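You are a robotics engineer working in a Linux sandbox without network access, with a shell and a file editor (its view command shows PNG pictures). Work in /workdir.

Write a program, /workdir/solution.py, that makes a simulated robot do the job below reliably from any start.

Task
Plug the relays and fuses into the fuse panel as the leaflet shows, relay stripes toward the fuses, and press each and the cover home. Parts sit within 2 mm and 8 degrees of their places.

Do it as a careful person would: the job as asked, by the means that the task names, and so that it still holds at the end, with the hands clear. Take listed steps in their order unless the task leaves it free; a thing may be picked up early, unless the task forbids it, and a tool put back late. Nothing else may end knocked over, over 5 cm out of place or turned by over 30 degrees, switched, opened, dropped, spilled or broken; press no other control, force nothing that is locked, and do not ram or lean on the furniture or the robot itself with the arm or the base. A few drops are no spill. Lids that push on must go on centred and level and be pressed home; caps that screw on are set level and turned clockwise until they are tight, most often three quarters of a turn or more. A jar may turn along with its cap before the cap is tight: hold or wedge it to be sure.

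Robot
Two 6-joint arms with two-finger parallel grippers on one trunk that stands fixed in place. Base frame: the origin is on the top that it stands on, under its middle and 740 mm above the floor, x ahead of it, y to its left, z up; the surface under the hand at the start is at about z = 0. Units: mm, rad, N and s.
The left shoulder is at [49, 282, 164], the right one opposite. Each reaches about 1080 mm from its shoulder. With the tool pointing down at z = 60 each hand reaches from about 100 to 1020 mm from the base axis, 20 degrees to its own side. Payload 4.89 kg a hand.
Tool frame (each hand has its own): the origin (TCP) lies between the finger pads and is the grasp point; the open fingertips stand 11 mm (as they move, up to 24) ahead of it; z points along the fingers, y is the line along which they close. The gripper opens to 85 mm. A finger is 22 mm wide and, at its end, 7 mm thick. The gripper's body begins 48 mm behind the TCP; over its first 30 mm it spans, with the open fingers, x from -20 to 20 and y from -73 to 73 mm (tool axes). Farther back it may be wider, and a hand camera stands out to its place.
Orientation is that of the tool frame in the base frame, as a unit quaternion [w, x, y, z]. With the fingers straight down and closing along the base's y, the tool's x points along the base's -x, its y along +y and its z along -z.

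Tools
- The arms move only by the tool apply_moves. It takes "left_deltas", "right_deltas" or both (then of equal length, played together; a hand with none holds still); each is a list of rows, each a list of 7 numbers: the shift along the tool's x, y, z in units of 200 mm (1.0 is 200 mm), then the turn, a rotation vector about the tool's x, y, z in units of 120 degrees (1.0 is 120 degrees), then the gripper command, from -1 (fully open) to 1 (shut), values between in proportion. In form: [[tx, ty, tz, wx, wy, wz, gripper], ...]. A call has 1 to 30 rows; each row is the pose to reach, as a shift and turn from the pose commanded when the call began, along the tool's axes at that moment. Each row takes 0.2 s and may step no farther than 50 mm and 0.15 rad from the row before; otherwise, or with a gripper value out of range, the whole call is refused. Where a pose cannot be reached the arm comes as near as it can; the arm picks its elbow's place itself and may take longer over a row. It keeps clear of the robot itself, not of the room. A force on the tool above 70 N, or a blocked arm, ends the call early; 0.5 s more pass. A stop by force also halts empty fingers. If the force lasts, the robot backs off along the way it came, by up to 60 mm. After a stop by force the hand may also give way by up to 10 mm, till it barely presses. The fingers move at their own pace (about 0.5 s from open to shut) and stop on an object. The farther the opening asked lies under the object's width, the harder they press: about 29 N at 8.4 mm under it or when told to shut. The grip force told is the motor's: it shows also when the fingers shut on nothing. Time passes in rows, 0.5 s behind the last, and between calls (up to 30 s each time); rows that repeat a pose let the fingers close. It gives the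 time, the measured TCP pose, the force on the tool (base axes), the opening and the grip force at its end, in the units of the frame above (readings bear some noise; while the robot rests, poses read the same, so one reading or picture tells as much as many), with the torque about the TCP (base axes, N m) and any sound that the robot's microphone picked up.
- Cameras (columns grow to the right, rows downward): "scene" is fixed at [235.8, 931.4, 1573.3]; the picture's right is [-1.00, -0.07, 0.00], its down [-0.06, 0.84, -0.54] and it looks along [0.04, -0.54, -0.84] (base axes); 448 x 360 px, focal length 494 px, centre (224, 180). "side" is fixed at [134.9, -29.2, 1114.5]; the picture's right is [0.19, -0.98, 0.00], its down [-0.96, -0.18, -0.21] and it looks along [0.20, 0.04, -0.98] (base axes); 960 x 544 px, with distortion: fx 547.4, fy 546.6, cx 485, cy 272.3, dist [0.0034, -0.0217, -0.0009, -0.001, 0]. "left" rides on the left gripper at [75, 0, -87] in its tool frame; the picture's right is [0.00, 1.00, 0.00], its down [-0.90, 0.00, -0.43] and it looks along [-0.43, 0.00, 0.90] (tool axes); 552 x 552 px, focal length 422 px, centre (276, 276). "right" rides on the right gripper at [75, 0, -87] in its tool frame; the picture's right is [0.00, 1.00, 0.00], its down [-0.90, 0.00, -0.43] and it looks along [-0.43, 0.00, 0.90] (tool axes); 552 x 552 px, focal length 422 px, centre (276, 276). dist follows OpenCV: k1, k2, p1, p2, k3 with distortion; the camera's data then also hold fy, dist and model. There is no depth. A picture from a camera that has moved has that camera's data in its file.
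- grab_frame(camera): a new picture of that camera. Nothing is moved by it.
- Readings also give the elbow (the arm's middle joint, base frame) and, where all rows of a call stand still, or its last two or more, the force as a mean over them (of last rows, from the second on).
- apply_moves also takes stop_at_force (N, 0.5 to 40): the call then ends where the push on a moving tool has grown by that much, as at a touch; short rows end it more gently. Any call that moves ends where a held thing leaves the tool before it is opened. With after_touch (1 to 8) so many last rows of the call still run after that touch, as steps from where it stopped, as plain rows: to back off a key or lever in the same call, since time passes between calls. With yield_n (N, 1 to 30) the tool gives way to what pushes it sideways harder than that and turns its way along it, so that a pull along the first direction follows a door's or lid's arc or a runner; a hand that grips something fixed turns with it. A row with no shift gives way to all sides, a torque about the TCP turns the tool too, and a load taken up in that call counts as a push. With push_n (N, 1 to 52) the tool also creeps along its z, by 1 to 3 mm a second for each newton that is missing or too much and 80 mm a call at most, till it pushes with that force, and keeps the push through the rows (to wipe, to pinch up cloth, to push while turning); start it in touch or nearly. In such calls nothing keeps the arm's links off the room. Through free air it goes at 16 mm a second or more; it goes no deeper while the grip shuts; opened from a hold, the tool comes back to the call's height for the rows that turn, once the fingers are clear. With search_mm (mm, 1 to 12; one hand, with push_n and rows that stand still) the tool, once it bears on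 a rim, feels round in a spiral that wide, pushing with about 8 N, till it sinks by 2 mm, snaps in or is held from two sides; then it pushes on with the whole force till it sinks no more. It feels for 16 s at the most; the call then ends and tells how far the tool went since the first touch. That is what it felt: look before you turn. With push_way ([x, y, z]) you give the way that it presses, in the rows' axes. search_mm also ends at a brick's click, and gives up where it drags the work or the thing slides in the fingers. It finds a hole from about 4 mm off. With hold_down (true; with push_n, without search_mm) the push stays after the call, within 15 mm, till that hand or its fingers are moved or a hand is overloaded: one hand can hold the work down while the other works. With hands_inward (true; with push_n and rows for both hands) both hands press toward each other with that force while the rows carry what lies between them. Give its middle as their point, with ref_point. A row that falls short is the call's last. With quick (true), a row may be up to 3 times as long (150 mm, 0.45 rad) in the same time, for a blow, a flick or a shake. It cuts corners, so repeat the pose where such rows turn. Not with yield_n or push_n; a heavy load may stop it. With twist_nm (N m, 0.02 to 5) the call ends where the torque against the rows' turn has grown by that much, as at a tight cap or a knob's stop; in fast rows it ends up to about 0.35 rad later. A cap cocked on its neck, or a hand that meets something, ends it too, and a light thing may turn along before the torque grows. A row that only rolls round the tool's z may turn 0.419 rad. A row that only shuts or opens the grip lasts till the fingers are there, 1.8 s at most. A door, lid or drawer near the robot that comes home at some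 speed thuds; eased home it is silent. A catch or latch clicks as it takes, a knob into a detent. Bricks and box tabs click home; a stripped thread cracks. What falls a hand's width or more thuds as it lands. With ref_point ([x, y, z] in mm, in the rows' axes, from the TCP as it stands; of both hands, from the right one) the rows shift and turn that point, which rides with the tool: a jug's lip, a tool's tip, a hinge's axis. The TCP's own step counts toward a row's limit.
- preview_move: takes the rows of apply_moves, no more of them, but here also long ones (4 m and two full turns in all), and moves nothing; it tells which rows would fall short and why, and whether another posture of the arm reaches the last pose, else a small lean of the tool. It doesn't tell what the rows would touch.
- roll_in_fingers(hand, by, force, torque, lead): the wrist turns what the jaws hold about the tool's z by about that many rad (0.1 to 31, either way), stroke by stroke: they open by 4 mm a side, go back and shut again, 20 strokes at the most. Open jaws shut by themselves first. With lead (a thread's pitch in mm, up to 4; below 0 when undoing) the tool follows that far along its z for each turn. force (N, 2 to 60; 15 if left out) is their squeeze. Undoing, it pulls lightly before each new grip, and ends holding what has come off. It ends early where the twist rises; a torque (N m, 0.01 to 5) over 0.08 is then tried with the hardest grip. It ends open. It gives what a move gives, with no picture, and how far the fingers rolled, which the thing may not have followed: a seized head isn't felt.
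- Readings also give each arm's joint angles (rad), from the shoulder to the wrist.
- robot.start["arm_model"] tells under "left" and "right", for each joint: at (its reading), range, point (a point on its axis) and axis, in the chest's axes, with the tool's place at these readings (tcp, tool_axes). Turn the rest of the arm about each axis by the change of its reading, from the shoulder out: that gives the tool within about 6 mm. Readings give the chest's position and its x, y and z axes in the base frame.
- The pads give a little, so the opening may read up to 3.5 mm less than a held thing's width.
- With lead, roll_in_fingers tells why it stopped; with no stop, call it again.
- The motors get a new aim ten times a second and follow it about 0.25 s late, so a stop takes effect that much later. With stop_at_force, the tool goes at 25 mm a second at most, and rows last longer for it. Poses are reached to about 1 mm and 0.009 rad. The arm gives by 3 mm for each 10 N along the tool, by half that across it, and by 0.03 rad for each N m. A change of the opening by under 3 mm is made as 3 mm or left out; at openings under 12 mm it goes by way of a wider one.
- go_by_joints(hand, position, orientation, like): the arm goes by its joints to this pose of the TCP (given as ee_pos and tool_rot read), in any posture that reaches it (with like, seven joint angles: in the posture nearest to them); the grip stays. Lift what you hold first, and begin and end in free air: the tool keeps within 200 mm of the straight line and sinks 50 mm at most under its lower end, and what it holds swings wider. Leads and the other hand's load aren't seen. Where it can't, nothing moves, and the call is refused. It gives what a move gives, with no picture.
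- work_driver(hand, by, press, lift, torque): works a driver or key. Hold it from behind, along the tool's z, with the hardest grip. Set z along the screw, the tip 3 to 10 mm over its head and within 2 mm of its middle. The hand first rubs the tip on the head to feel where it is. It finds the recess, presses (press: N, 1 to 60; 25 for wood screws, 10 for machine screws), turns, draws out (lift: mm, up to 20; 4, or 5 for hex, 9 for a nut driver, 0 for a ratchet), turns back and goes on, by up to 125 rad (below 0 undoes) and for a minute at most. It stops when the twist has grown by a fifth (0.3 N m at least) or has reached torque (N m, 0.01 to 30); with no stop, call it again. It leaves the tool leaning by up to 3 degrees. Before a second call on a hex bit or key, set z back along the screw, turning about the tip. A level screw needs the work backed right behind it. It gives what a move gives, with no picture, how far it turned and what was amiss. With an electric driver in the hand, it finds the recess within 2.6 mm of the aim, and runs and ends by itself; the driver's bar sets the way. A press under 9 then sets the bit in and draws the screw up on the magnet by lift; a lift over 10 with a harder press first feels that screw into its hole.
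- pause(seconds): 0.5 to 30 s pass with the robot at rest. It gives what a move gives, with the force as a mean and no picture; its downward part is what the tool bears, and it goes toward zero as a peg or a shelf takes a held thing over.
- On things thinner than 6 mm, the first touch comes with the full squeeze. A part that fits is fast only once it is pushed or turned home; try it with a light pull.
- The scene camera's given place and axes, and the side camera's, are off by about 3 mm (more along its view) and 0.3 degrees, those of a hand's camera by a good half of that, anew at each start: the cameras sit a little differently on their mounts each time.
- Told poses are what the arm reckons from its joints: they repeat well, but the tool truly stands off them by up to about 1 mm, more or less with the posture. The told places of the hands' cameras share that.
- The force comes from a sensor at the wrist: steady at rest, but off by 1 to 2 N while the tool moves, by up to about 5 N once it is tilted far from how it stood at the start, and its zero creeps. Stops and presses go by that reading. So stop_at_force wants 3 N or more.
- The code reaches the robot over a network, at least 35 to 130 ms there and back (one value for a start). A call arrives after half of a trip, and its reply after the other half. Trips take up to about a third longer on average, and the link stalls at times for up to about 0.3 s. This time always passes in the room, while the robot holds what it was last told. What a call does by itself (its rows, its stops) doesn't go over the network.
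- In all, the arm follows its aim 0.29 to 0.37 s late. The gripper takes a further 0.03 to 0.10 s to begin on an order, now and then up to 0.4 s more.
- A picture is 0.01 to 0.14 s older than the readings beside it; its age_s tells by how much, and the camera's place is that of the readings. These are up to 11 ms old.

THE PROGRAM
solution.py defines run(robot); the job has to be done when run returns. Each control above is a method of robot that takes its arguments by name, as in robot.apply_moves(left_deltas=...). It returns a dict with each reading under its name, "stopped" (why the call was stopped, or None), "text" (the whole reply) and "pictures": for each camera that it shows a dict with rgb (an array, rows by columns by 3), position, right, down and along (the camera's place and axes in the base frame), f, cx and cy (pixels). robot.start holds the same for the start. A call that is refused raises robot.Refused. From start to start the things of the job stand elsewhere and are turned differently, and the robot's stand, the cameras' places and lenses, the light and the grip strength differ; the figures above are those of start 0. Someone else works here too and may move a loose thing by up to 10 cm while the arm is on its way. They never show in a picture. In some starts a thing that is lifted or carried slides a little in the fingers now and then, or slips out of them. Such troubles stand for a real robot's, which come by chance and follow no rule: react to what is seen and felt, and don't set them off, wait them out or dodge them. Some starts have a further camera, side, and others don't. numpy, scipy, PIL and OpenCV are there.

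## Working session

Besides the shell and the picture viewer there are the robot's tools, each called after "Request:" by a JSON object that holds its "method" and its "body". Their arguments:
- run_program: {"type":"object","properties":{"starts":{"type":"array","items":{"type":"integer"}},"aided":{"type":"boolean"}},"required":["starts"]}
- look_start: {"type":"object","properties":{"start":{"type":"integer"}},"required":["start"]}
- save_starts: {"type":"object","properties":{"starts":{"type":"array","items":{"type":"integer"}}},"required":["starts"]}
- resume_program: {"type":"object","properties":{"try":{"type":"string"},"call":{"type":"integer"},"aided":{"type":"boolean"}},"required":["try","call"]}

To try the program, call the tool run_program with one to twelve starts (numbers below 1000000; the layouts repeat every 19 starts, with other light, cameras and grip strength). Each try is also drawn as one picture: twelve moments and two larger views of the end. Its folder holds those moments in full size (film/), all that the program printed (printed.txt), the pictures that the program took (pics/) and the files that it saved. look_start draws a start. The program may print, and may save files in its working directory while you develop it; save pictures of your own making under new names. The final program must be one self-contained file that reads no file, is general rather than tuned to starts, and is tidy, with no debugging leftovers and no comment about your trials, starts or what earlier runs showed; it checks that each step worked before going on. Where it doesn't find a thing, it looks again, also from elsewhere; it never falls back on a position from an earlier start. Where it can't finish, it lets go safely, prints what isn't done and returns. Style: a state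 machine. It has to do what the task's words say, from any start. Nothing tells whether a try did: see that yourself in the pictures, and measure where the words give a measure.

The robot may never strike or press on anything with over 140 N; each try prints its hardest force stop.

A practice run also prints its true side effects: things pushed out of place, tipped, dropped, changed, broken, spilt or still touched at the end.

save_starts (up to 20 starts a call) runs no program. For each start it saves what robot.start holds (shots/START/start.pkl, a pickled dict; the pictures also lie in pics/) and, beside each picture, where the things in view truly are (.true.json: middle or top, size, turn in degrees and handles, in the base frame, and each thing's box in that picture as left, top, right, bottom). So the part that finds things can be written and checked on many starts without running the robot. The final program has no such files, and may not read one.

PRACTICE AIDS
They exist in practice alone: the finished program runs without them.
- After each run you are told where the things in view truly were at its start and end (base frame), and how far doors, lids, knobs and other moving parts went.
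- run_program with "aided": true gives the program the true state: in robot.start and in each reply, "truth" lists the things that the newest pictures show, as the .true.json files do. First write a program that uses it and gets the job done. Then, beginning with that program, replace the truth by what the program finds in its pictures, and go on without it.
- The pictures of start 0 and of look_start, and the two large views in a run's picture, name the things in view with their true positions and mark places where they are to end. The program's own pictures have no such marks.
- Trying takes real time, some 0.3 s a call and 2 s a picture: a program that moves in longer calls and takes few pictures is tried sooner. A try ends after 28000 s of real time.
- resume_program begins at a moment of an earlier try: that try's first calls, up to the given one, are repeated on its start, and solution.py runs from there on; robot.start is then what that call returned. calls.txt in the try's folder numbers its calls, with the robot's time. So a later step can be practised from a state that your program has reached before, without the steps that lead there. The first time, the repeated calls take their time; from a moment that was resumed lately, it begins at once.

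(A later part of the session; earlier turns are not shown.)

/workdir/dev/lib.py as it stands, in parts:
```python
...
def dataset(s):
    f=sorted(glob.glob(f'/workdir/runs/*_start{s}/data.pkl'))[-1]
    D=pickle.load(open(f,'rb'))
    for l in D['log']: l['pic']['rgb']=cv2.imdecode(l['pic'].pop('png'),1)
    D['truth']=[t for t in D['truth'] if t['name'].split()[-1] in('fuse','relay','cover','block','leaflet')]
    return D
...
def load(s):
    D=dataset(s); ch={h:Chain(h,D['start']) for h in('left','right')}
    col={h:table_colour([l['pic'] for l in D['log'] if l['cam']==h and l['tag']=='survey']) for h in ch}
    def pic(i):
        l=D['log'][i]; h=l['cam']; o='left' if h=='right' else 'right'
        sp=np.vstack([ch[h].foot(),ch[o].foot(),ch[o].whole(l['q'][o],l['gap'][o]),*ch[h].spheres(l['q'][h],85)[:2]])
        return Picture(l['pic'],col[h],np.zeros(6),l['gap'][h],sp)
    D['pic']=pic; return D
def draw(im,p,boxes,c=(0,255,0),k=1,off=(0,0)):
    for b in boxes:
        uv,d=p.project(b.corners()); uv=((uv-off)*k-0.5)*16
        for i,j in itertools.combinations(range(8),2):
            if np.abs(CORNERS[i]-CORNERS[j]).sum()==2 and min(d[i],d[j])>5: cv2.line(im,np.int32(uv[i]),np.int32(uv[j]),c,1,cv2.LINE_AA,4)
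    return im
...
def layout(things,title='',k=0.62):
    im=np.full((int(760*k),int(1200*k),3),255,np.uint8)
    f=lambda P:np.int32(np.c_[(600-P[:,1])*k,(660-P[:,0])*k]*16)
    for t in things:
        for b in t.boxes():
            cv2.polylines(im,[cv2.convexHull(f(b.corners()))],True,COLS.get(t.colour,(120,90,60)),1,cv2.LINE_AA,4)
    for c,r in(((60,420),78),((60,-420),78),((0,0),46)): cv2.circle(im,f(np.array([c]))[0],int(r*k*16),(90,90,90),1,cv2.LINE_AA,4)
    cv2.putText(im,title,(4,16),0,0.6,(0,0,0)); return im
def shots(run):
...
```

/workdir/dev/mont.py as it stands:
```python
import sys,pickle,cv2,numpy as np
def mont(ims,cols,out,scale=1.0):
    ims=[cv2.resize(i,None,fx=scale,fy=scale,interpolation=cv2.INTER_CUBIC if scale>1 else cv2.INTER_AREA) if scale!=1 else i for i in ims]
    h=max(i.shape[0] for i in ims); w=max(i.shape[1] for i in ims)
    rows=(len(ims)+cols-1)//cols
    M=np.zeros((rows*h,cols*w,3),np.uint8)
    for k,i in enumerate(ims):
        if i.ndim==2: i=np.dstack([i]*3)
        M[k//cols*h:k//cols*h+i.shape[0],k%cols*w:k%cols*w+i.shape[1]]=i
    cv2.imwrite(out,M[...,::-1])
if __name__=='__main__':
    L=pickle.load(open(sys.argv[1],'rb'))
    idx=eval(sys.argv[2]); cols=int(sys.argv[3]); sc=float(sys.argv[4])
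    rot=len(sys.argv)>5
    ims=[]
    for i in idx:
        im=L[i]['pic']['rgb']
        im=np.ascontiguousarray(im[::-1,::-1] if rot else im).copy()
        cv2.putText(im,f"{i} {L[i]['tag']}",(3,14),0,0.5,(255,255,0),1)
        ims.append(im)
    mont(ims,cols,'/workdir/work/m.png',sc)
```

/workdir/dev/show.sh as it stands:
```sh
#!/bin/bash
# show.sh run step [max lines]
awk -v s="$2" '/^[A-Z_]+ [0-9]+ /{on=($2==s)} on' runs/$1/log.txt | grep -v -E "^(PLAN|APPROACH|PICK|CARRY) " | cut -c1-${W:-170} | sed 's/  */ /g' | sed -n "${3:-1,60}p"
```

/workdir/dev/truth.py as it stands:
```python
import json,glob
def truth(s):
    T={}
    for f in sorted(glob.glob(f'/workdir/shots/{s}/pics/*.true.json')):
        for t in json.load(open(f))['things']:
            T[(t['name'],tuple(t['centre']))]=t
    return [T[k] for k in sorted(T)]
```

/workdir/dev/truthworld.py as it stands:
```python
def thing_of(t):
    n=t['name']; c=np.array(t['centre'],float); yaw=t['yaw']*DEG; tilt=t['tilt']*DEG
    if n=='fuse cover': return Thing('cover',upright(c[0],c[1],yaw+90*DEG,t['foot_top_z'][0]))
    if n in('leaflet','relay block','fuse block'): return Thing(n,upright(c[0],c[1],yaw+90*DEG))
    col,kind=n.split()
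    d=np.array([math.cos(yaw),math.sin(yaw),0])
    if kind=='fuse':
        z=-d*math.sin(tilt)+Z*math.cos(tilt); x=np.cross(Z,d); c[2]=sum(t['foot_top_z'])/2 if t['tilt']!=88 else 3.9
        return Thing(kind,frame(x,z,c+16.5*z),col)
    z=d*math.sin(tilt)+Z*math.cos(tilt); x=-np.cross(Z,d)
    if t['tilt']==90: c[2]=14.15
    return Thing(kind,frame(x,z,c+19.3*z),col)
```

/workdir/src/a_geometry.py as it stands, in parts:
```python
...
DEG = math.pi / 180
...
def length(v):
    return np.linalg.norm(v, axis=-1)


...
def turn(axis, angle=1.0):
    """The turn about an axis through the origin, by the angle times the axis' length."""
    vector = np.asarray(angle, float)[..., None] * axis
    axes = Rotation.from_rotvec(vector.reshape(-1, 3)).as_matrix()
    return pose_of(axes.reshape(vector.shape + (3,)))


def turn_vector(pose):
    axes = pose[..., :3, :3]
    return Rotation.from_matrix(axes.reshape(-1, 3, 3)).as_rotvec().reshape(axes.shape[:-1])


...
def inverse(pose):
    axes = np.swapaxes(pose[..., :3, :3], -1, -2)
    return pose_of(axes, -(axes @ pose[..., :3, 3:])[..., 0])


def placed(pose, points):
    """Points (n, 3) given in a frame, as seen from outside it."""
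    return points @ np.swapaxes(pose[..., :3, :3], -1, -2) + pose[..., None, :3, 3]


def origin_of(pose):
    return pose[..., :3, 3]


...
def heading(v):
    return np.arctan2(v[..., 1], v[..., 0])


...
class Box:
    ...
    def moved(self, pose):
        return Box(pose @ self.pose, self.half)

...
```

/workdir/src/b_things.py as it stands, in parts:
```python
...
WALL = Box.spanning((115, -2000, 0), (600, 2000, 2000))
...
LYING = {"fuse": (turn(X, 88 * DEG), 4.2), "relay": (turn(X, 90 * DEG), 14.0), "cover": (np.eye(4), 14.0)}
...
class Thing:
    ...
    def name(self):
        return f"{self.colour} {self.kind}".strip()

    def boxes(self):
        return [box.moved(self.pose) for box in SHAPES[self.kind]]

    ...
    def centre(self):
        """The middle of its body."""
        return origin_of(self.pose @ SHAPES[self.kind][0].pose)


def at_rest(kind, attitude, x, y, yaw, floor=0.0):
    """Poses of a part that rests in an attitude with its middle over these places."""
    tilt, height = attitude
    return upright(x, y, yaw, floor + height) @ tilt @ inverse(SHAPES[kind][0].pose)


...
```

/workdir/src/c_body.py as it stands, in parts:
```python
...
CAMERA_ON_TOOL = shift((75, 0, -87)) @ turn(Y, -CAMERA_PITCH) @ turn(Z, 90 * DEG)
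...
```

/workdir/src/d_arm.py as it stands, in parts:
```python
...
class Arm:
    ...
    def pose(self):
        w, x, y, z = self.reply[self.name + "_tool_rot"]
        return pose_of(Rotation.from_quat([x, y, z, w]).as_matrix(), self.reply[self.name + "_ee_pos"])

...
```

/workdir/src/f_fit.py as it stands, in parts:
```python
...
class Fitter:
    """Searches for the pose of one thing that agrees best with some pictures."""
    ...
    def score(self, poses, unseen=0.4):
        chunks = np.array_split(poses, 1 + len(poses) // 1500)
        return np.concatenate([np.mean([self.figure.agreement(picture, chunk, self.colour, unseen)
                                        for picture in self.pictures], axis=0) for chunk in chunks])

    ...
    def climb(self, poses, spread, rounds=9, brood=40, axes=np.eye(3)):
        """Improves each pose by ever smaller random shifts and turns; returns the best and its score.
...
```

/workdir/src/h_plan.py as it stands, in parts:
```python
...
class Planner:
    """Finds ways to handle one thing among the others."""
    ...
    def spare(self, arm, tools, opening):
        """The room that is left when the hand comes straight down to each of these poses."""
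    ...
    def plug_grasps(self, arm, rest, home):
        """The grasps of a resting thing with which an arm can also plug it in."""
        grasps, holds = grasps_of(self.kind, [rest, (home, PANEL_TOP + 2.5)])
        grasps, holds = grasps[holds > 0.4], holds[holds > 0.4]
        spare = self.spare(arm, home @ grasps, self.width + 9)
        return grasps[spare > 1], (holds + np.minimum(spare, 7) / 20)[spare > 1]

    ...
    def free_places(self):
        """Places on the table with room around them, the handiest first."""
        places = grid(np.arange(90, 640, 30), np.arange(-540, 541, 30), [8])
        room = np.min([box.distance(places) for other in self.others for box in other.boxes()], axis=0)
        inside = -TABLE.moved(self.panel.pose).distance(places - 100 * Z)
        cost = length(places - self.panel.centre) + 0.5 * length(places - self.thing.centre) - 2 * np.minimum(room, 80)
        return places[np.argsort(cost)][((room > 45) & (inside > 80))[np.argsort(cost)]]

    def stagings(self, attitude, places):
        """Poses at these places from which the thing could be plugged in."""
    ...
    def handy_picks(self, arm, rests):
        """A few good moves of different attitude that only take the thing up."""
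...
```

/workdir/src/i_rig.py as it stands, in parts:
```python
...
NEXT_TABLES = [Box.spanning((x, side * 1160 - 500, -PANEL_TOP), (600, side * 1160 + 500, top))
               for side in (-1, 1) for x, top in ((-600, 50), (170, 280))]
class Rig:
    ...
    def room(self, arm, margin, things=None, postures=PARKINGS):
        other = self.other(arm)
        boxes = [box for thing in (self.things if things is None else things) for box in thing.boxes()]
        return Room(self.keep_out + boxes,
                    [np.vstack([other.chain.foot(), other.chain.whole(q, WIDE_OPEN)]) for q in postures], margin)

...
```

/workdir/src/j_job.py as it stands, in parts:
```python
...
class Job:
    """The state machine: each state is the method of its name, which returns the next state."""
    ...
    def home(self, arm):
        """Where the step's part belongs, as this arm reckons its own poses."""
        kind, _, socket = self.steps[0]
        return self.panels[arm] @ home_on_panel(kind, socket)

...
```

View /workdir/work/m.png

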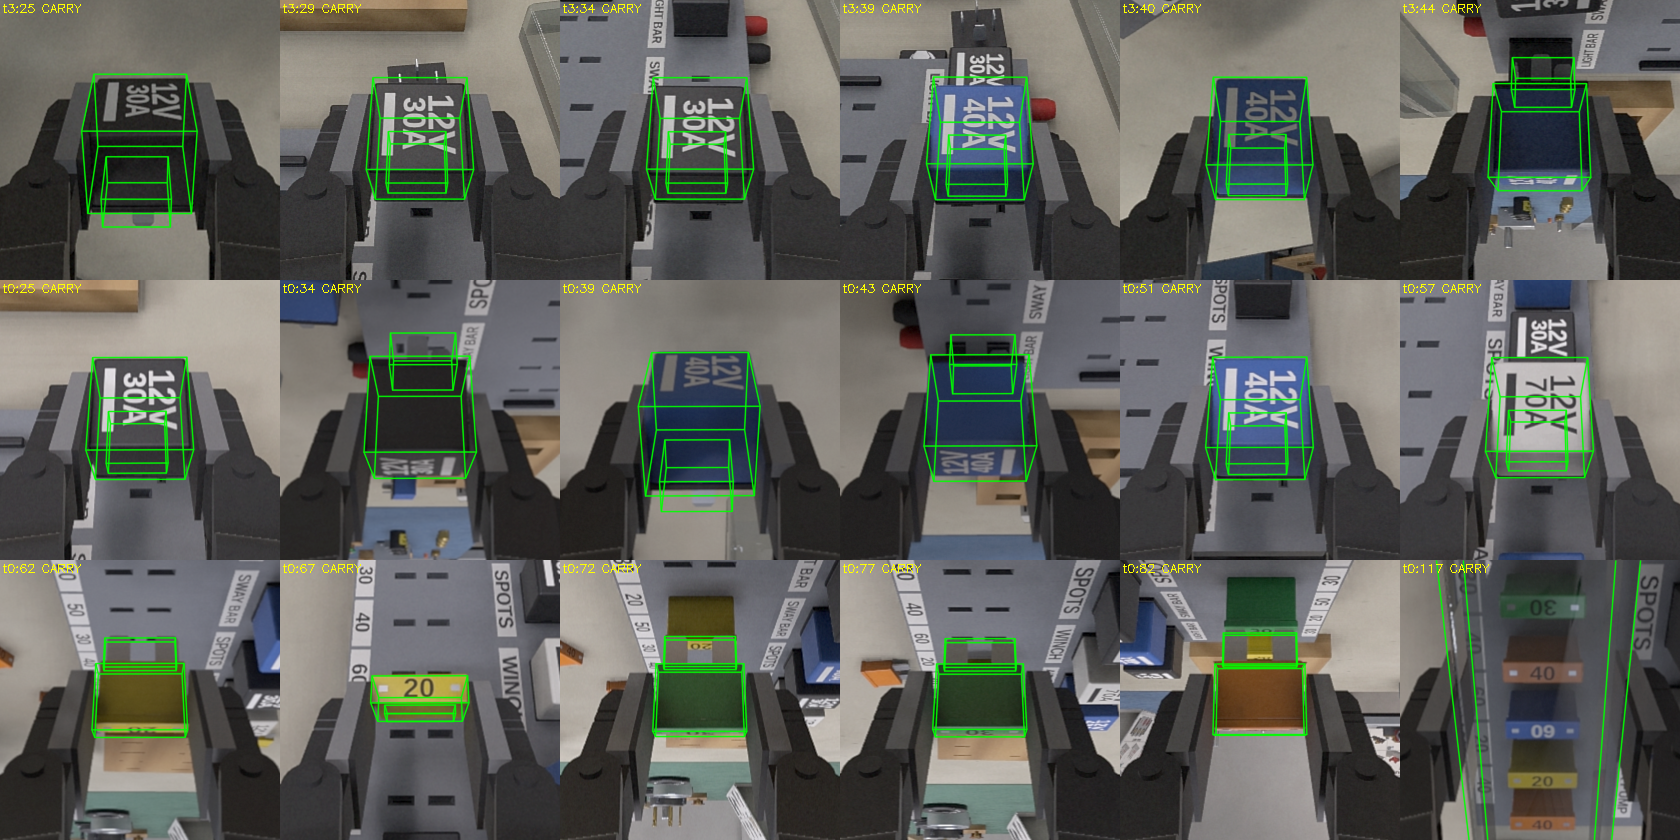

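```bash
cd /workdir; cat > dev/evalhand.py <<'E'
exec(open('/workdir/dev/lib.py').read())
for run in sys.argv[1:]:
    S,pic=shots(run)
    for i,s in enumerate(S):
        if s['state']!='CARRY': continue
        k,_,c=s['part']; bel=s['pose']@inverse(s['grasp']); p=pic(i,False)
        f=Fitter(k,c,[p]); ax=s['pose'][:3,:3]
        t0=time.time()
        res=[f.climb(np.array([bel]*4),(2.5,0.4,2.5,0,0.08,0),rounds=12,axes=ax) for _ in range(2)]
        mid={'relay':-19.3,'fuse':-16.5,'cover':14}[k]*Z
        cen=lambda P:placed(P,mid[None])[0]
        tr=[t for t in s['truth'] or [] if t['name']==f'{c} {k}'.strip()]
        tr=min(tr,key=lambda t:length(np.array(t['centre'])-cen(bel))) if tr else None
        out=''
        for P,sc in res: out+=' | fit %s %5.1fdeg %.2f'%(((cen(P)-cen(bel))@ax)[::2].round(1),(turn_vector(P@inverse(bel))@ax)[1]/DEG,sc)
        print(run[-6:],i,k[0],c[:3],'s0 %.2f'%f.score(bel[None])[0],out,'| true',tr and (((np.array(tr['centre'])-cen(bel))@ax).round(1),tr['tilt']))
E
OMP_NUM_THREADS=1 python3 dev/evalhand.py 015_start3 015_start0 015_start1 | sed 's/  */ /g'
```

```text
start3 25 r bla s0 0.52 | fit [-2.9 2.5] 1.1deg 0.60 | fit [-1.1 0.2] -6.0deg 0.59 | true (array([-0.8, 0.2, -0.6]), 91)
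start3 29 r bla s0 0.41 | fit [-1.2 -0.5] 1.3deg 0.53 | fit [ 0.6 -2.8] 4.4deg 0.52 | true (array([ 0.2, -0.3, 0.3]), 1)
start3 34 r bla s0 0.38 | fit [-0.4 -2.4] 3.3deg 0.54 | fit [-0.9 -1.9] 2.8deg 0.54 | true (array([-0.3, -0.6, -0.3]), 0)
start3 39 r blu s0 0.45 | fit [ 0.4 -3.7] 6.0deg 0.66 | fit [-0.8 -2.1] 3.5deg 0.65 | true (array([-0.2, 0.1, -0.6]), 0)
start3 40 r blu s0 0.57 | fit [ 0.7 -0.3] 4.8deg 0.65 | fit [0.1 0.4] 4.4deg 0.65 | true (array([ 0.1, 0.5, -0.1]), 91)
start3 44 r blu s0 0.51 | fit [-0.4 4.5] 9.2deg 0.57 | fit [3.4 1.2] 12.0deg 0.58 | true (array([-0.2, -0.2, 0.5]), 1)
start0 25 r bla s0 0.54 | fit [ 1.7 -2. ] 3.3deg 0.59 | fit [ 0.3 -0.3] 0.8deg 0.56 | true (array([1.4, 0.3, 0. ]), 1)
start0 34 r bla s0 0.59 | fit [ 1.8 -2.1] 5.1deg 0.64 | fit [-1.5 2.9] -0.1deg 0.66 | true (array([ 1.3, -0.1, 0. ]), 0)
start0 39 r blu s0 0.44 | fit [-1. 2.8] 1.9deg 0.67 | fit [-0.9 2.5] 1.7deg 0.67 | true (array([-0.2, 0. , -0.4]), 91)
start0 43 r blu s0 0.53 | fit [-1.8 4.1] -1.2deg 0.64 | fit [0.4 1. ] 3.9deg 0.63 | true (array([ 1.3, -0.3, 1.3]), 0)
start0 51 r blu s0 0.60 | fit [ 0.9 -0.8] 4.8deg 0.65 | fit [ 1.2 -1.2] 5.0deg 0.65 | true (array([ 1.2, 0.7, -0.1]), 1)
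start0 57 r whi s0 0.54 | fit [-1.6 0.7] -1.1deg 0.62 | fit [-0.3 -1. ] -0.5deg 0.58 | true (array([-0.5, 0.4, 0.9]), 0)
start0 62 f yel s0 0.53 | fit [-1.3 3.4] -7.1deg 0.68 | fit [ 4.6 -5.3] 19.9deg 0.70 | true (array([-0.3, 0.3, 0.5]), 0)
start0 67 f yel s0 0.63 | fit [0.9 0.4] -1.2deg 0.73 | fit [1.1 0.1] -1.0deg 0.72 | true (array([0.7, 0.7, 0.3]), 2)
start0 72 f gre s0 0.22 | fit [-2.4 4. ] -5.1deg 0.30 | fit [-2.3 3.8] -4.7deg 0.30 | true (array([ 0.4, -0.1, -0.2]), 0)
start0 77 f gre s0 0.25 | fit [-0.8 1.1] -7.4deg 0.33 | fit [-0.6 0.8] -7.4deg 0.33 | true (array([-0.2, 0.4, 0.1]), 0)
start0 82 f ora s0 0.47 | fit [-1.5 5.9] 1.7deg 0.65 | fit [-1. 5.2] 1.9deg 0.65 | true (array([0.4, 0.2, 1.2]), 0)
start0 87 f ora s0 0.66 | fit [-2.1 3.2] 3.4deg 0.76 | fit [-1.8 2.6] 4.5deg 0.75 | true (array([-0.7, -1. , -0. ]), 88)
start0 91 f ora s0 0.64 | fit [ 0.7 -0.8] 3.4deg 0.70 | fit [-0.1 0.2] 3.4deg 0.69 | true (array([-0.2, 0.3, 0.8]), 1)
start0 96 f red s0 0.69 | fit [-1. 2.2] 5.3deg 0.80 | fit [-1.4 3.1] 4.5deg 0.79 | true (array([ 0.3, 0.5, -0.5]), 88)
start0 100 f red s0 0.55 | fit [-3.9 5.6] -2.8deg 0.62 | fit [-3.2 4.5] -4.0deg 0.62 | true (array([-0.2, -0.1, -0.5]), 1)
start0 108 f blu s0 0.74 | fit [-1.6 2.4] 3.4deg 0.84 | fit [-1.2 1.7] 4.1deg 0.84 | true (array([ 0.5, -0. , -0.4]), 89)
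start0 112 f blu s0 0.52 | fit [-2.3 0.7] -2.5deg 0.58 | fit [ 0.3 -3.5] 0.0deg 0.57 | true (array([-1.3, 0.2, 0.3]), 1)
start0 117 c s0 0.34 | fit [ 0.3 -2.8] 0.3deg 0.38 | fit [6.1 1. ] 1.3deg 0.40 | true None
start1 28 r bla s0 0.50 | fit [-1.2 3.9] -0.6deg 0.65 | fit [-0.9 3.4] -1.1deg 0.65 | true (array([0.5, 0.1, 0.5]), 0)
start1 50 r bla s0 0.47 | fit [ 3. -4.] -0.4deg 0.56 | fit [ 3.1 -4. ] -0.3deg 0.56 | true (array([ 1.3, 0.5, -1.2]), 1)
start1 55 r blu s0 0.52 | fit [ 1.5 -0.1] 3.7deg 0.67 | fit [0.4 1.6] 2.8deg 0.68 | true (array([0.5, 0.4, 0.6]), 1)
start1 63 r blu s0 0.52 | fit [-1.3 2. ] 0.7deg 0.63 | fit [-1.5 2.2] 0.6deg 0.64 | true (array([-0.3, -0. , -0.2]), 91)
start1 67 r blu s0 0.51 | fit [ 3.6 -4.1] 3.9deg 0.62 | fit [0.1 1.1] -3.0deg 0.59 | true (array([0.9, 0.6, 0.7]), 1)
start1 72 r whi s0 0.32 | fit [ 2.3 -0.6] 7.8deg 0.56 | fit [ 2.5 -0.9] 8.0deg 0.56 | true (array([ 1. , -0.5, 1.4]), 1)
start1 77 f yel s0 0.59 | fit [-0.5 1.8] 6.8deg 0.79 | fit [-0.3 1.5] 7.5deg 0.79 | true (array([ 1.2, -0.4, 0.3]), 88)
start1 81 f yel s0 0.63 | fit [-0.4 2.3] 10.1deg 0.77 | fit [-0.4 2.3] 10.3deg 0.77 | true (array([0. , 0.1, 0.3]), 0)
start1 86 f yel s0 0.66 | fit [ 1. -2.4] 3.1deg 0.75 | fit [ 1. -2.4] 2.9deg 0.75 | true (array([-1.4, 0. , 1.1]), 1)
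start1 91 f gre s0 0.35 | fit [0. 3.4] 1.1deg 0.55 | fit [-0.1 3.4] -1.9deg 0.56 | true (array([1.2, 0.2, 1. ]), 1)
start1 96 f gre s0 0.30 | fit [-0.5 1.1] -6.4deg 0.44 | fit [ 2.2 -1.6] -3.2deg 0.40 | true (array([-0.2, 0.5, 0.6]), 0)
start1 101 f ora s0 0.45 | fit [0.2 3.1] 13.0deg 0.68 | fit [-0.8 4.5] 7.6deg 0.66 | true (array([ 1.2, -0.5, 1.2]), 1)
start1 106 f ora s0 0.57 | fit [-0.5 -0.5] 5.2deg 0.66 | fit [-0.6 -0.3] 5.1deg 0.66 | true (array([-0.8, 0.6, 0.4]), 88)
start1 110 f ora s0 0.58 | fit [ 0.6 -2.3] 3.5deg 0.71 | fit [ 1.2 -3.2] 3.8deg 0.71 | true (array([-1.5, 0.3, 1.2]), 1)
start1 115 f red s0 0.44 | fit [-1.3 3.4] -5.0deg 0.56 | fit [-1.9 4.4] -4.4deg 0.55 | true (array([0.5, 0.8, 0.9]), 1)
start1 120 f blu s0 0.62 | fit [-1.8 2.8] -3.2deg 0.67 | fit [-1.2 2. ] -3.0deg 0.67 | true (array([-0.4, -0.5, 1. ]), 1)
start1 125 c s0 0.33 | fit [-0.8 -1.2] 0.7deg 0.40 | fit [-0.3 -1.5] 0.5deg 0.39 | true None
```

```bash
cd /workdir; cat > /tmp/a.py <<'E'
exec(open('/workdir/dev/lib.py').read())
S,pic=shots('015_start3')
ims=[]
for i in (29,34,39,40):
    s=S[i]; p=pic(i,False)
    print(i,s['cam'],s['gap'],s['err'].round(4),origin_of(inverse(s['pose'])@p.told),turn_vector(inverse(s['pose']@CAMERA_ON_TOOL)@p.told)/DEG, origin_of(s['grasp']),turn_vector(s['grasp'])/DEG)
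    im=np.uint8(255*(p.rgb[220:420,176:376]/255.)**0.7); im=cv2.resize(im,None,fx=2,fy=2,interpolation=cv2.INTER_CUBIC)
    draw(im,p,Thing('relay',s['pose']@inverse(s['grasp'])).boxes()[:1],k=2,off=(176,220)); ims.append(im)
mont(ims,4,'work/m.png',1)
E
python3 /tmp/a.py; dev/show.sh 015_start3 2
```

```text
29 right 28.1 [ 0.28  0.42 -0.58  0.    0.   -0.  ] [ 74.5   -0.28 -87.09] [-0.09  0.03  0.08] [  0.   -13.5    0.49] [-90.81 -90.81 -52.3 ]
34 right 28.1 [ 0.28  0.42 -0.58  0.    0.   -0.  ] [ 74.34  -0.54 -87.27] [-0.11  0.08  0.05] [  0.   -13.4    0.81] [-90.62 -90.62 -52.49]
39 right 28.1 [ 0.28  0.42 -0.58  0.    0.   -0.  ] [ 73.95  -0.19 -87.48] [ 0.   -0.01  0.  ] [  0.   -20.9   -3.81] [-90.62 -90.62 -52.49]
40 right 28.1 [ 0.28  0.42 -0.58  0.    0.   -0.  ] [ 75.61   0.46 -86.6 ] [0.09 0.   0.04] [  0.   -20.9   -3.81] [-90.62 -90.62 -52.49]
LOCATE 2 ('relay', 'blue') #131 t320 r165
 examine pic 36 [218.3 -11.9 14. ] z [ 8. -6. 0.] ev 0.80 False
 examine pic 37 [218.2 -11.7 14. ] z [ 8. -6. 0.] ev 0.76 True
 move right plug lean 30 open 44.0 merit 0.82 to [354.1 -62.7 53.6]
 refit pic 38 [-0.5 -0.1 0. ] 0.6deg ev 0.73
PLUG_IN 2 #146 t353 r180
 #148 r [354.2 -82.9 57.9] F [-3.5 0.7 -1.6] gap 28.1 8 stop off [0.1 0.7 8.2]
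 #149 r [354.3 -83.1 57.5] F [-1.8 1. -3.5] gap 28.1 8 stop off [0.1 0.4 8. ]
 #150 r [354.1 -83.1 56.4] F [-3.8 -3.2 -0.8] gap 28.1 13 stop off [0.1 0.5 6.7]
 #153 r [354.1 -82.2 59.9] F [-2.9 1. 0.1] gap 28.1 8 stop off [-0.1 1.4 9.9]
 #156 r [353.8 -85.3 60.9] F [-3. 0.7 0.1] gap 28.1 8 stop off [-0.2 -1.7 11.1]
 #159 r [355.9 -83.3 60.7] F [-2.4 -0.3 -1.6] gap 28.1 8 stop off [ 1.7 0.3 11. ]
 #162 r [352.7 -83.7 60. ] F [-2.1 1.3 -1.5] gap 28.1 8 stop off [-1.3 -0.1 10.2]
 #165 r [354. -80.5 60.7] F [-3. 0.2 -0.6] gap 28.1 8 stop off [-0.2 3.1 11. ]
 #168 r [354.4 -85.6 60.9] F [-3.3 0.9 -1.6] gap 28.1 8 stop off [ 0.4 -2. 11.1]
 #171 r [354.4 -82.7 58.7] F [-6.2 -1.1 -0.1] gap 28.1 8 stop off [0.2 0.9 8.8]
 #172 r [354.3 -82.7 58.7] F [-3.6 -0.4 -0.6] gap 28.1 8 stop off [0. 0.9 8.9]
 #175 r [353.3 -85.2 60.6] F [-2.4 0.3 -0.9] gap 28.1 8 stop off [-0.8 -1.6 10.9]
 #178 r [352.4 -82.2 60.5] F [-2.5 0. -1.2] gap 28.1 8 stop off [-1.6 1.4 10.9]
 #181 r [355.8 -85.8 60.9] F [-2.6 0. -0.7] gap 28.1 8 stop off [ 1.7 -2.2 11. ]
 #184 r [353.9 -79.5 60.7] F [-2.5 -0.8 -0.8] gap 28.1 8 stop off [-0.2 4.1 11. ]
 #187 r [354.4 -86.8 61.1] F [-2.5 0.6 -0.1] gap 28.1 8 stop off [ 0.3 -3.2 11.2]
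SET_DOWN 2 #191 t424 r218
 #193 r [226.1 -17.8 34.7] F [-1.6 -0.1 1.3] gap 28.1 4 stop 
LOCATE 2 ('relay', 'blue') #195 t431 r221
 examine pic 41 [217.3 -12.7 14. ] z [ 8. -6. 0.] ev 0.83 False
 examine pic 42 [217.6 -12.2 14. ] z [ 8. -6. 0.] ev 0.78 True
 move right plug lean 50 open 37.0 merit 0.62 to [354.1 -62.7 53.6]
 refit pic 43 [ 0.8 -0.4 0. ] 0.1deg ev 0.74
PLUG_IN 2 #210 t466 r237
 #212 r [354.3 -81.6 59. ] F [-1.8 0.3 -2. ] gap 28.1 8 stop off [0.2 0.4 5.7]
 #213 r [354.3 -81.3 58.8] F [-1.6 1.1 -1.2] gap 28.1 8 stop off [0.2 0.7 5.3]
 #214 r [354.5 -81.7 58. ] F [-1.5 -0.4 -1.3] gap 28.1 13 stop off [0.4 0.3 4.7]
PRESS 2 #216 t477 r242
 #220 r [354.3 -62.4 76.8] F [ 0.6 -0.9 1.8] gap 0.0 28 stop heard: snap
 refit pic 45 [ 0.1 -0.7 0. ] 0.3deg ev 0.75
```

View /workdir/work/m.png

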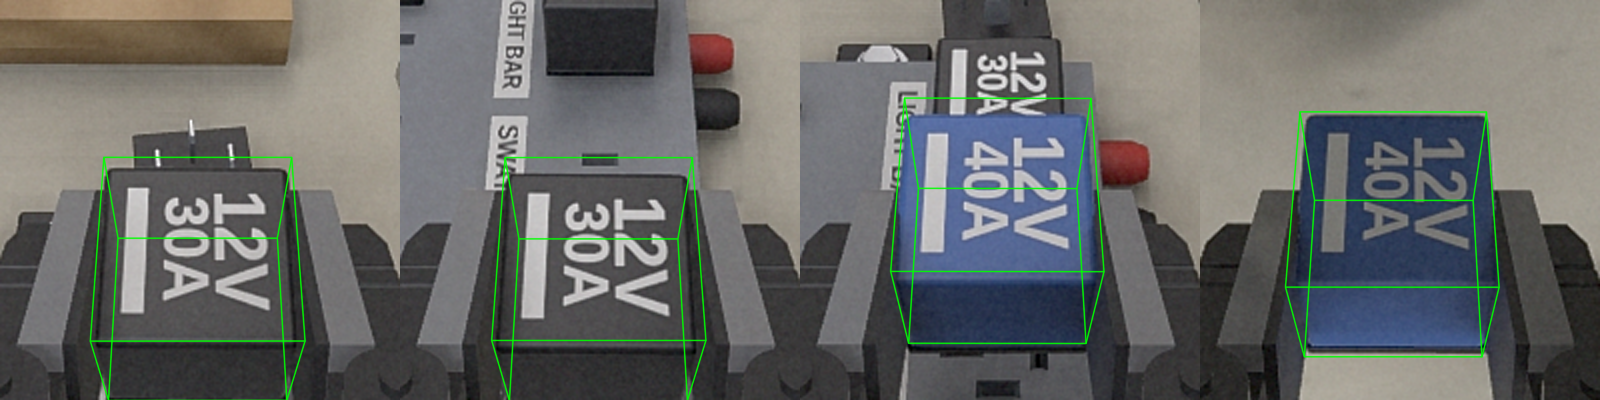

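```bash
cd /workdir; cat dev/truthworld.py; cat dev/evalplan.py; dev/show.sh 015_start8 0 1,30; cat > /tmp/a.py <<'E'
exec(open('/workdir/dev/lib.py').read())
S,pic=shots('015_start8')
s=S[24]
th=[Thing(*t) for t in s['things']]+[Thing(*s['part'])]
cv2.imwrite('work/m.png',layout(th,'8',0.8)[...,::-1])
E
python3 /tmp/a.py
```

```text
def thing_of(t):
    n=t['name']; c=np.array(t['centre'],float); yaw=t['yaw']*DEG; tilt=t['tilt']*DEG
    if n=='fuse cover': return Thing('cover',upright(c[0],c[1],yaw+90*DEG,t['foot_top_z'][0]))
    if n in('leaflet','relay block','fuse block'): return Thing(n,upright(c[0],c[1],yaw+90*DEG))
    col,kind=n.split()
    d=np.array([math.cos(yaw),math.sin(yaw),0])
    if kind=='fuse':
        z=-d*math.sin(tilt)+Z*math.cos(tilt); x=np.cross(Z,d); c[2]=sum(t['foot_top_z'])/2 if t['tilt']!=88 else 3.9
        return Thing(kind,frame(x,z,c+16.5*z),col)
    z=d*math.sin(tilt)+Z*math.cos(tilt); x=-np.cross(Z,d)
    if t['tilt']==90: c[2]=14.15
    return Thing(kind,frame(x,z,c+19.3*z),col)
exec(open('/workdir/dev/lib.py').read())
class FakeArm:
    def __init__(s,n,start): s.name=n; s.chain=Chain(n,start)
for s in eval(sys.argv[1]):
    D=dataset(s); old=pickle.load(open(f'work/things{s}.pkl','rb'))
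    panel=[t for t in old if t.kind=='panel'][0]
    things=[thing_of(t) for t in D['truth']]+[panel]
    things=[t for t in things if abs(t.centre[1])<600]
    arms=[FakeArm(n,D['start']) for n in('left','right')]
    px,py=panel.pose[:2,3]; table=np.float32([(px-420,py-615),(px+440,py-615),(px+440,py+615),(px-420,py+615)])
    lf=[t for t in things if t.kind=='leaflet'][0]; wall=Box.spanning((115,-2000,0),(600,2000,2000)).moved(lf.pose)
    out=[]; done=[]; t0=time.time()
    for kind,col,sock in STEPS+[('cover','',0)]:
        c=[t for t in things if t.kind==kind and t.colour==col and t not in done]
        if not c: out.append('-'); continue
        th=c[0]; home=panel.pose@home_on_panel(kind,sock); homes=[home]+([home@turn(Z,math.pi)] if kind=='fuse' else [])
        others=[t for t in things if t is not th]; res=None
        for margin in (55,30,12):
            def room_for(arm,others):
                o=arms[1-arms.index(arm)].chain
                return Room([wall]+[b for t in others for b in t.boxes()],[np.vstack([o.foot(),o.whole(q,85)]) for q in PARKINGS],margin)
            P=Planner(th,others,room_for,arms,table,[])
            for how,f in(('D',lambda:P.direct(homes)),('F',lambda:P.fetch(homes,panel)),('drag',lambda:P.drag(panel) if margin<50 else None)):
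                m=f()
                if m: res=f"{how}{m.arm.name[0]}{'' if margin==55 else margin}:{np.arccos(-(th.pose@m.grasp)[2,2])/DEG:.0f}{'t' if m.opening<P.width+10 else ''}"; break
            if res: break
        out.append(res or f'NONE({th.name}{th.centre.round()})'); th.pose=home; done.append(th)
    print(s,f'{time.time()-t0:.0f}s',*out,flush=True)
START 0 #0 t0 r0
FIND_PANEL 0 #4 t11 r3
 stock 18 
MEASURE_PANEL 0 #33 t70 r61
LOCATE 0 ('relay', 'black') #55 t158 r91
 examine pic 22 [101.2 309.7 14. ] z [-4. -9. 0.] ev 0.69 True
 examine pic 23 [102.3 309.8 14. ] z [-4. -9. -0.] ev 0.66 True
 move left drag lean 52 open 0.0 merit 0.00 to [ 66.2 245.5 14. ]
 refit pic 24 [ 0.4 -0.1 0. ] 0.1deg ev 0.73
DRAG 0 #68 t204 r109
 #70 l [103.5 298.1 50.3] F [-1.4 0.1 0.9] gap 0.0 3.5 stop 
 #71 l [ 73.9 248.1 50. ] F [-0.1 2.3 4.1] gap 0.0 5 
LOCATE 0 ('relay', 'black') #72 t215 r114
 examine pic 25 [ 72. 259.5 14. ] z [-5. -9. 0.] ev 0.79 False
 examine pic 26 [ 71.9 259.6 14. ] z [-5. -9. 0.] ev 0.69 True
 move left plug lean 35 open 44.0 merit 0.99 to [255.4 36.2 53.6]
 refit pic 27 [1.8 0.1 0. ] 0.2deg ev 0.71
 #89 l [164.4 245.1 203.4] F [-0.3 0.3 -1.1] gap 0.0 stopped in row 6 (left hand): the held thing left the tool; the commanded pose is now the measured one 
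 go FAILED left [255.5 16.7 91. ] at [164.4 245.1 203.4]
SURVEY 0 #90 t266 r135
 stock 18 [('fuse block', 220, -333), ('relay block', 180, 220), ('yellow fuse', 217, -226), ('blue fuse', 230, -509), ('green fuse', 394, -262), ('orange fuse', 299, 
LOCATE 0 ('relay', 'black') #119 t327 r171
 examine pic 42 [ -4. 296.3 14. ] z [-6. 8. 0.] ev 0.75 False
 examine pic 43 [ -3.9 296.2 14. ] z [-6. 8. 0.] ev 0.67 True
 move left drag lean 52 open 0.0 merit 0.00 to [ -2.3 289.9 14. ]
 refit pic 44 [-0.7 -0.5 0. ] 2.1deg ev 0.64
DRAG 0 #132 t386 r192
 #134 l [-10.5 285.1 48.7] F [-0.4 0.4 0.4] gap 0.0 3.5 stop 
 #135 l [ -0.8 268.6 48.4] F [-1.4 2.3 4.8] gap 0.0 5 
LOCATE 0 ('relay', 'black') #136 t394 r196
```

View /workdir/work/m.png

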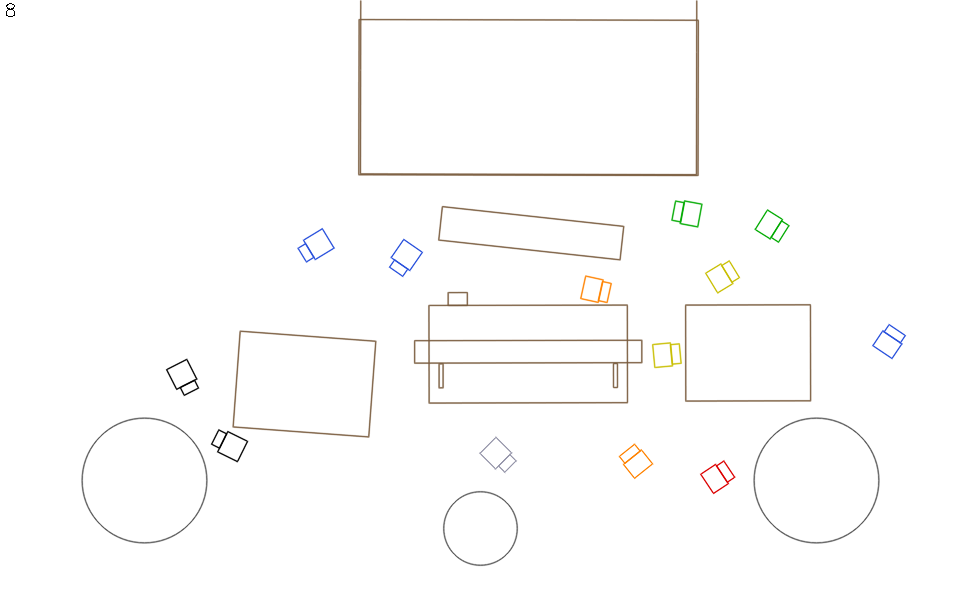

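```bash
cd /workdir; cat dev/truth.py; python3 - <<'E'
exec(open('/workdir/dev/lib.py').read())
for s in range(19):
    T=truth(s); 
    from collections import Counter
    names=Counter(t['name'] for t in T)
    print(s,sum(v for k,v in names.items() if k.endswith(' fuse')),sum(v for k,v in names.items() if k.endswith(' relay')),[ (t['name'],t['centre'],t['yaw']) for t in T if 'panel' in t['name']],[k for k in ('leaflet','relay block','fuse block','fuse cover') if k not in names], [(t['name'],t['tilt']) for t in T if t['name'].split()[-1] in('fuse','relay','cover') and t['tilt'] not in (88,90) and not (t['name']=='fuse cover' and t['tilt']==0)])
E
```

```text
import json,glob
def truth(s):
    T={}
    for f in sorted(glob.glob(f'/workdir/shots/{s}/pics/*.true.json')):
        for t in json.load(open(f))['things']:
            T[(t['name'],tuple(t['centre']))]=t
    return [T[k] for k in sorted(T)]
0 8 5 [] ['fuse block'] []
1 8 5 [] ['relay block'] []
2 8 5 [] ['fuse block'] []
3 8 5 [] ['fuse block'] [('blue relay', 180)]
4 8 5 [] ['fuse block'] []
5 8 5 [] ['fuse block'] []
6 8 5 [] ['fuse block'] []
7 8 5 [] ['relay block'] []
8 8 5 [] ['relay block', 'fuse block'] []
9 8 5 [] ['relay block'] []
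10 8 5 [] ['leaflet'] [('orange fuse', 104)]
11 8 5 [] ['relay block'] []
12 8 5 [] ['relay block', 'fuse block'] []
13 8 5 [] ['fuse block'] [('white relay', 0)]
14 8 5 [] ['relay block'] []
15 8 5 [] ['relay block'] []
16 8 5 [] ['fuse block'] []
17 8 5 [] ['fuse block'] []
18 8 5 [] ['relay block'] [('black relay', 113)]
```

```bash
cd /workdir; cat > dev/fake.py <<'E'
exec(open('/workdir/dev/lib.py').read())
class FakeRobot:
    def __init__(s,start): s.start=start
def world(s):
    D=dataset(s); old=pickle.load(open(f'/workdir/work/things{s}.pkl','rb'))
    panel=[t for t in old if t.kind=='panel'][0]
    things=[thing_of(t) for t in D['truth']]+[panel]
    things=[t for t in things if abs(t.centre[1])<600]
    for k in ('relay block','fuse block','leaflet'):
        if not any(t.kind==k for t in things): things+=[t for t in old if t.kind==k]
    for t in things: t.facing_known=True
    job=Job(FakeRobot(D['start'])); lf=[t for t in things if t.kind=='leaflet'][0]
    job.rig.things=things; job.fixed=[panel,lf]; job.panels={a:panel.pose for a in job.rig.arms}
    job.rig.keep_out=[WALL.moved(lf.pose)]+[b.moved(panel.pose) for b in NEXT_TABLES]
    return job
E
cat > /tmp/a.py <<'E'
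exec(open('/workdir/dev/fake.py').read())
job=world(8)
part=[t for t in job.rig.things if t.name=='black relay' and t.centre[0]<150][0]
part.pose=at_rest('relay',LYING['relay'],-4,296,heading(np.array([-6,8.]))+90*DEG); print(part.pose)
job.part=part; home=job.home(job.rig.arms[0])
for margin in (55,30,12):
    rooms={arm:job.rig.room(arm,margin,job.others) for arm in job.rig.arms}
    P=Planner(part,job.others,[home],rooms,[])
    places=P.free_places(); print(margin,len(places),places[:5,:2].tolist())
    for roll in (0,90,180,270):
        att=(LYING['relay'][0]@turn(Z,roll*DEG),14.)
        rests=[P.rest,(at_rest('relay',att,0,0,0),1.5)]
        mv=[m for a in P.arms for m in P.handy_picks(a,rests)]
        g=P.stagings(att,places[:120])
        print(' roll',roll,[(m.arm.name[0],int(np.arccos(-(part.pose@m.grasp)[2,2])/DEG)) for m in mv],len(g),[(int(np.max(P.spare(m.arm,g@m.grasp,44),initial=-99))) for m in mv], [(a.name[0],len(P.plug_grasps(a,rests[1],home)[0])) for a in P.arms])
E
OMP_NUM_THREADS=1 python3 /tmp/a.py
```

```text
[[ -0.8    0.    -0.6  -12.28]
 [ -0.6   -0.     0.8  307.04]
 [  0.     1.     0.    14.  ]
 [  0.     0.     0.     1.  ]]
55 182 [[90.0, 60.0], [90.0, 90.0], [120.0, 90.0], [90.0, -90.0], [90.0, -120.0]]
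 roll 0 [] 80 [] [('l', 28), ('r', 34)]
 roll 90 [] 0 [] [('l', 56), ('r', 56)]
 roll 180 [] 0 [] [('l', 55), ('r', 63)]
 roll 270 [] 0 [] [('l', 4), ('r', 0)]
30 182 [[90.0, 60.0], [90.0, 90.0], [120.0, 90.0], [90.0, -90.0], [90.0, -120.0]]
 roll 0 [('l', 60), ('r', 25), ('r', 25), ('r', 40), ('r', 40), ('r', 10), ('r', 10)] 104 [-6, 15, 15, 14, 14, 15, 15] [('l', 34), ('r', 46)]
 roll 90 [] 0 [] [('l', 56), ('r', 56)]
 roll 180 [] 0 [] [('l', 63), ('r', 63)]
 roll 270 [] 0 [] [('l', 9), ('r', 0)]
12 182 [[90.0, 60.0], [90.0, 90.0], [120.0, 90.0], [90.0, -90.0], [90.0, -120.0]]
 roll 0 [('l', 60), ('r', 10), ('r', 10), ('r', 25), ('r', 25), ('r', 40), ('r', 40)] 141 [-6, 15, 15, 15, 15, 14, 14] [('l', 34), ('r', 55)]
 roll 90 [] 0 [] [('l', 56), ('r', 56)]
 roll 180 [] 0 [] [('l', 63), ('r', 63)]
 roll 270 [] 141 [] [('l', 21), ('r', 10)]
```

```bash
cd /workdir; dev/show.sh 015_start8 0 30,200 | grep -E "move|FAILED|examine" | head -40; tail -3 runs/015_start8/log.txt
```

```text
 examine pic 45 [ 5.3 280.2 14. ] z [-6. 8. 0.] ev 0.74 False
 examine pic 46 [ 6.9 279. 12.2] z [-1. 1. 10.] ev 0.68 False
 examine pic 47 [ 5.4 279.8 14. ] z [-6. 8. 0.] ev 0.68 True
 move right drag lean 36 open 0.0 merit 0.00 to [ 7.1 273.5 14. ]
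 examine pic 49 [ 15.2 263.2 14. ] z [-6. 8. 0.] ev 0.75 False
 examine pic 50 [ 16.9 262.1 12.8] z [-6. 8. -1.] ev 0.70 False
 examine pic 51 [ 15.5 262.9 14. ] z [-6. 8. 0.] ev 0.64 True
 move left drag lean 36 open 0.0 merit 0.00 to [ 17.1 256.6 14. ]
 examine pic 53 [ 24.8 246.9 14. ] z [-6. 8. 0.] ev 0.78 False
 examine pic 54 [ 24.9 246.8 14. ] z [-6. 8. 0.] ev 0.68 True
 move left drag lean 18 open 0.0 merit 0.00 to [ 26.5 240.4 14. ]
 examine pic 56 [ 33.5 232.7 14. ] z [-6. 8. 0.] ev 0.76 False
 examine pic 57 [ 31.8 233.5 14. ] z [-6. 8. 0.] ev 0.62 False
 examine pic 58 [ 32.8 232.4 14. ] z [-6. 8. 0.] ev 0.62 True
 move left drag lean 18 open 0.0 merit 0.00 to [ 34.6 226.2 14. ]
 examine pic 60 [ 33.6 230.7 13.5] z [-6. 8. 0.] ev 0.82 False
 examine pic 61 [ 33.5 230.8 14. ] z [-6. 8. 0.] ev 0.75 True
 move right drag lean 0 open 0.0 merit 0.00 to [ 35.3 224.6 14. ]
 examine pic 63 [ 42.8 214.1 14. ] z [-6. 8. 0.] ev 0.78 False
 examine pic 64 [ 43. 213.7 14. ] z [-6. 8. 0.] ev 0.73 True
 move right drag lean 18 open 0.0 merit 0.00 to [ 45.2 207.8 14. ]
 examine pic 66 [ 53. 196.4 14. ] z [-6. 8. 0.] ev 0.79 False
 examine pic 67 [ 52.9 196.5 14. ] z [-6. 8. 0.] ev 0.73 True
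 move right drag lean 18 open 0.0 merit 0.00 to [ 55.1 190.5 14. ]
 examine pic 69 [ 62.3 180.1 14. ] z [-6. 8. 0.] ev 0.79 False
 examine pic 70 [ 62.3 180.1 14. ] z [-6. 8. 0.] ev 0.74 True
 move right drag lean 18 open 0.0 merit 0.00 to [104.4 104.8 14. ]
 examine pic 72 [110.7 95.5 14. ] z [-6. 8. 0.] ev 0.78 False
 examine pic 73 [111. 95.1 13.5] z [-6. 8. 0.] ev 0.66 True
 move right drag lean 18 open 0.0 merit 0.00 to [122.5 106. 13.5]
 examine pic 75 [129.8 95.2 14. ] z [-6. 8. 0.] ev 0.79 False
 examine pic 76 [129.9 95. 13.5] z [-6. 8. 0.] ev 0.66 True
 move right drag lean 18 open 0.0 merit 0.00 to [141. 102.4 13.5]
 examine pic 78 [148.7 92.2 14. ] z [-6. 8. 0.] ev 0.79 False
 examine pic 79 [149.2 91.8 13.5] z [-6. 8. -0.] ev 0.63 True
 move right drag lean 18 open 0.0 merit 0.00 to [121.7 109.3 13.5]
 examine pic 81 [131.7 98.9 14. ] z [-6. 8. 0.] ev 0.83 False
 examine pic 82 [131.8 98.8 14. ] z [-6. 8. 0.] ev 0.68 True
 move right drag lean 18 open 0.0 merit 0.00 to [142. 102.8 14. ]
 examine pic 84 [149.7 92.7 14. ] z [-6. 8. 0.] ev 0.76 False
      #321 r [118.   98.4  52.1] F [3.  0.3 5.1] gap 0.0 5  
LOCATE 0 ('relay', 'black') #322 t981 r527
FINISH 0  #322 t981 r527
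```

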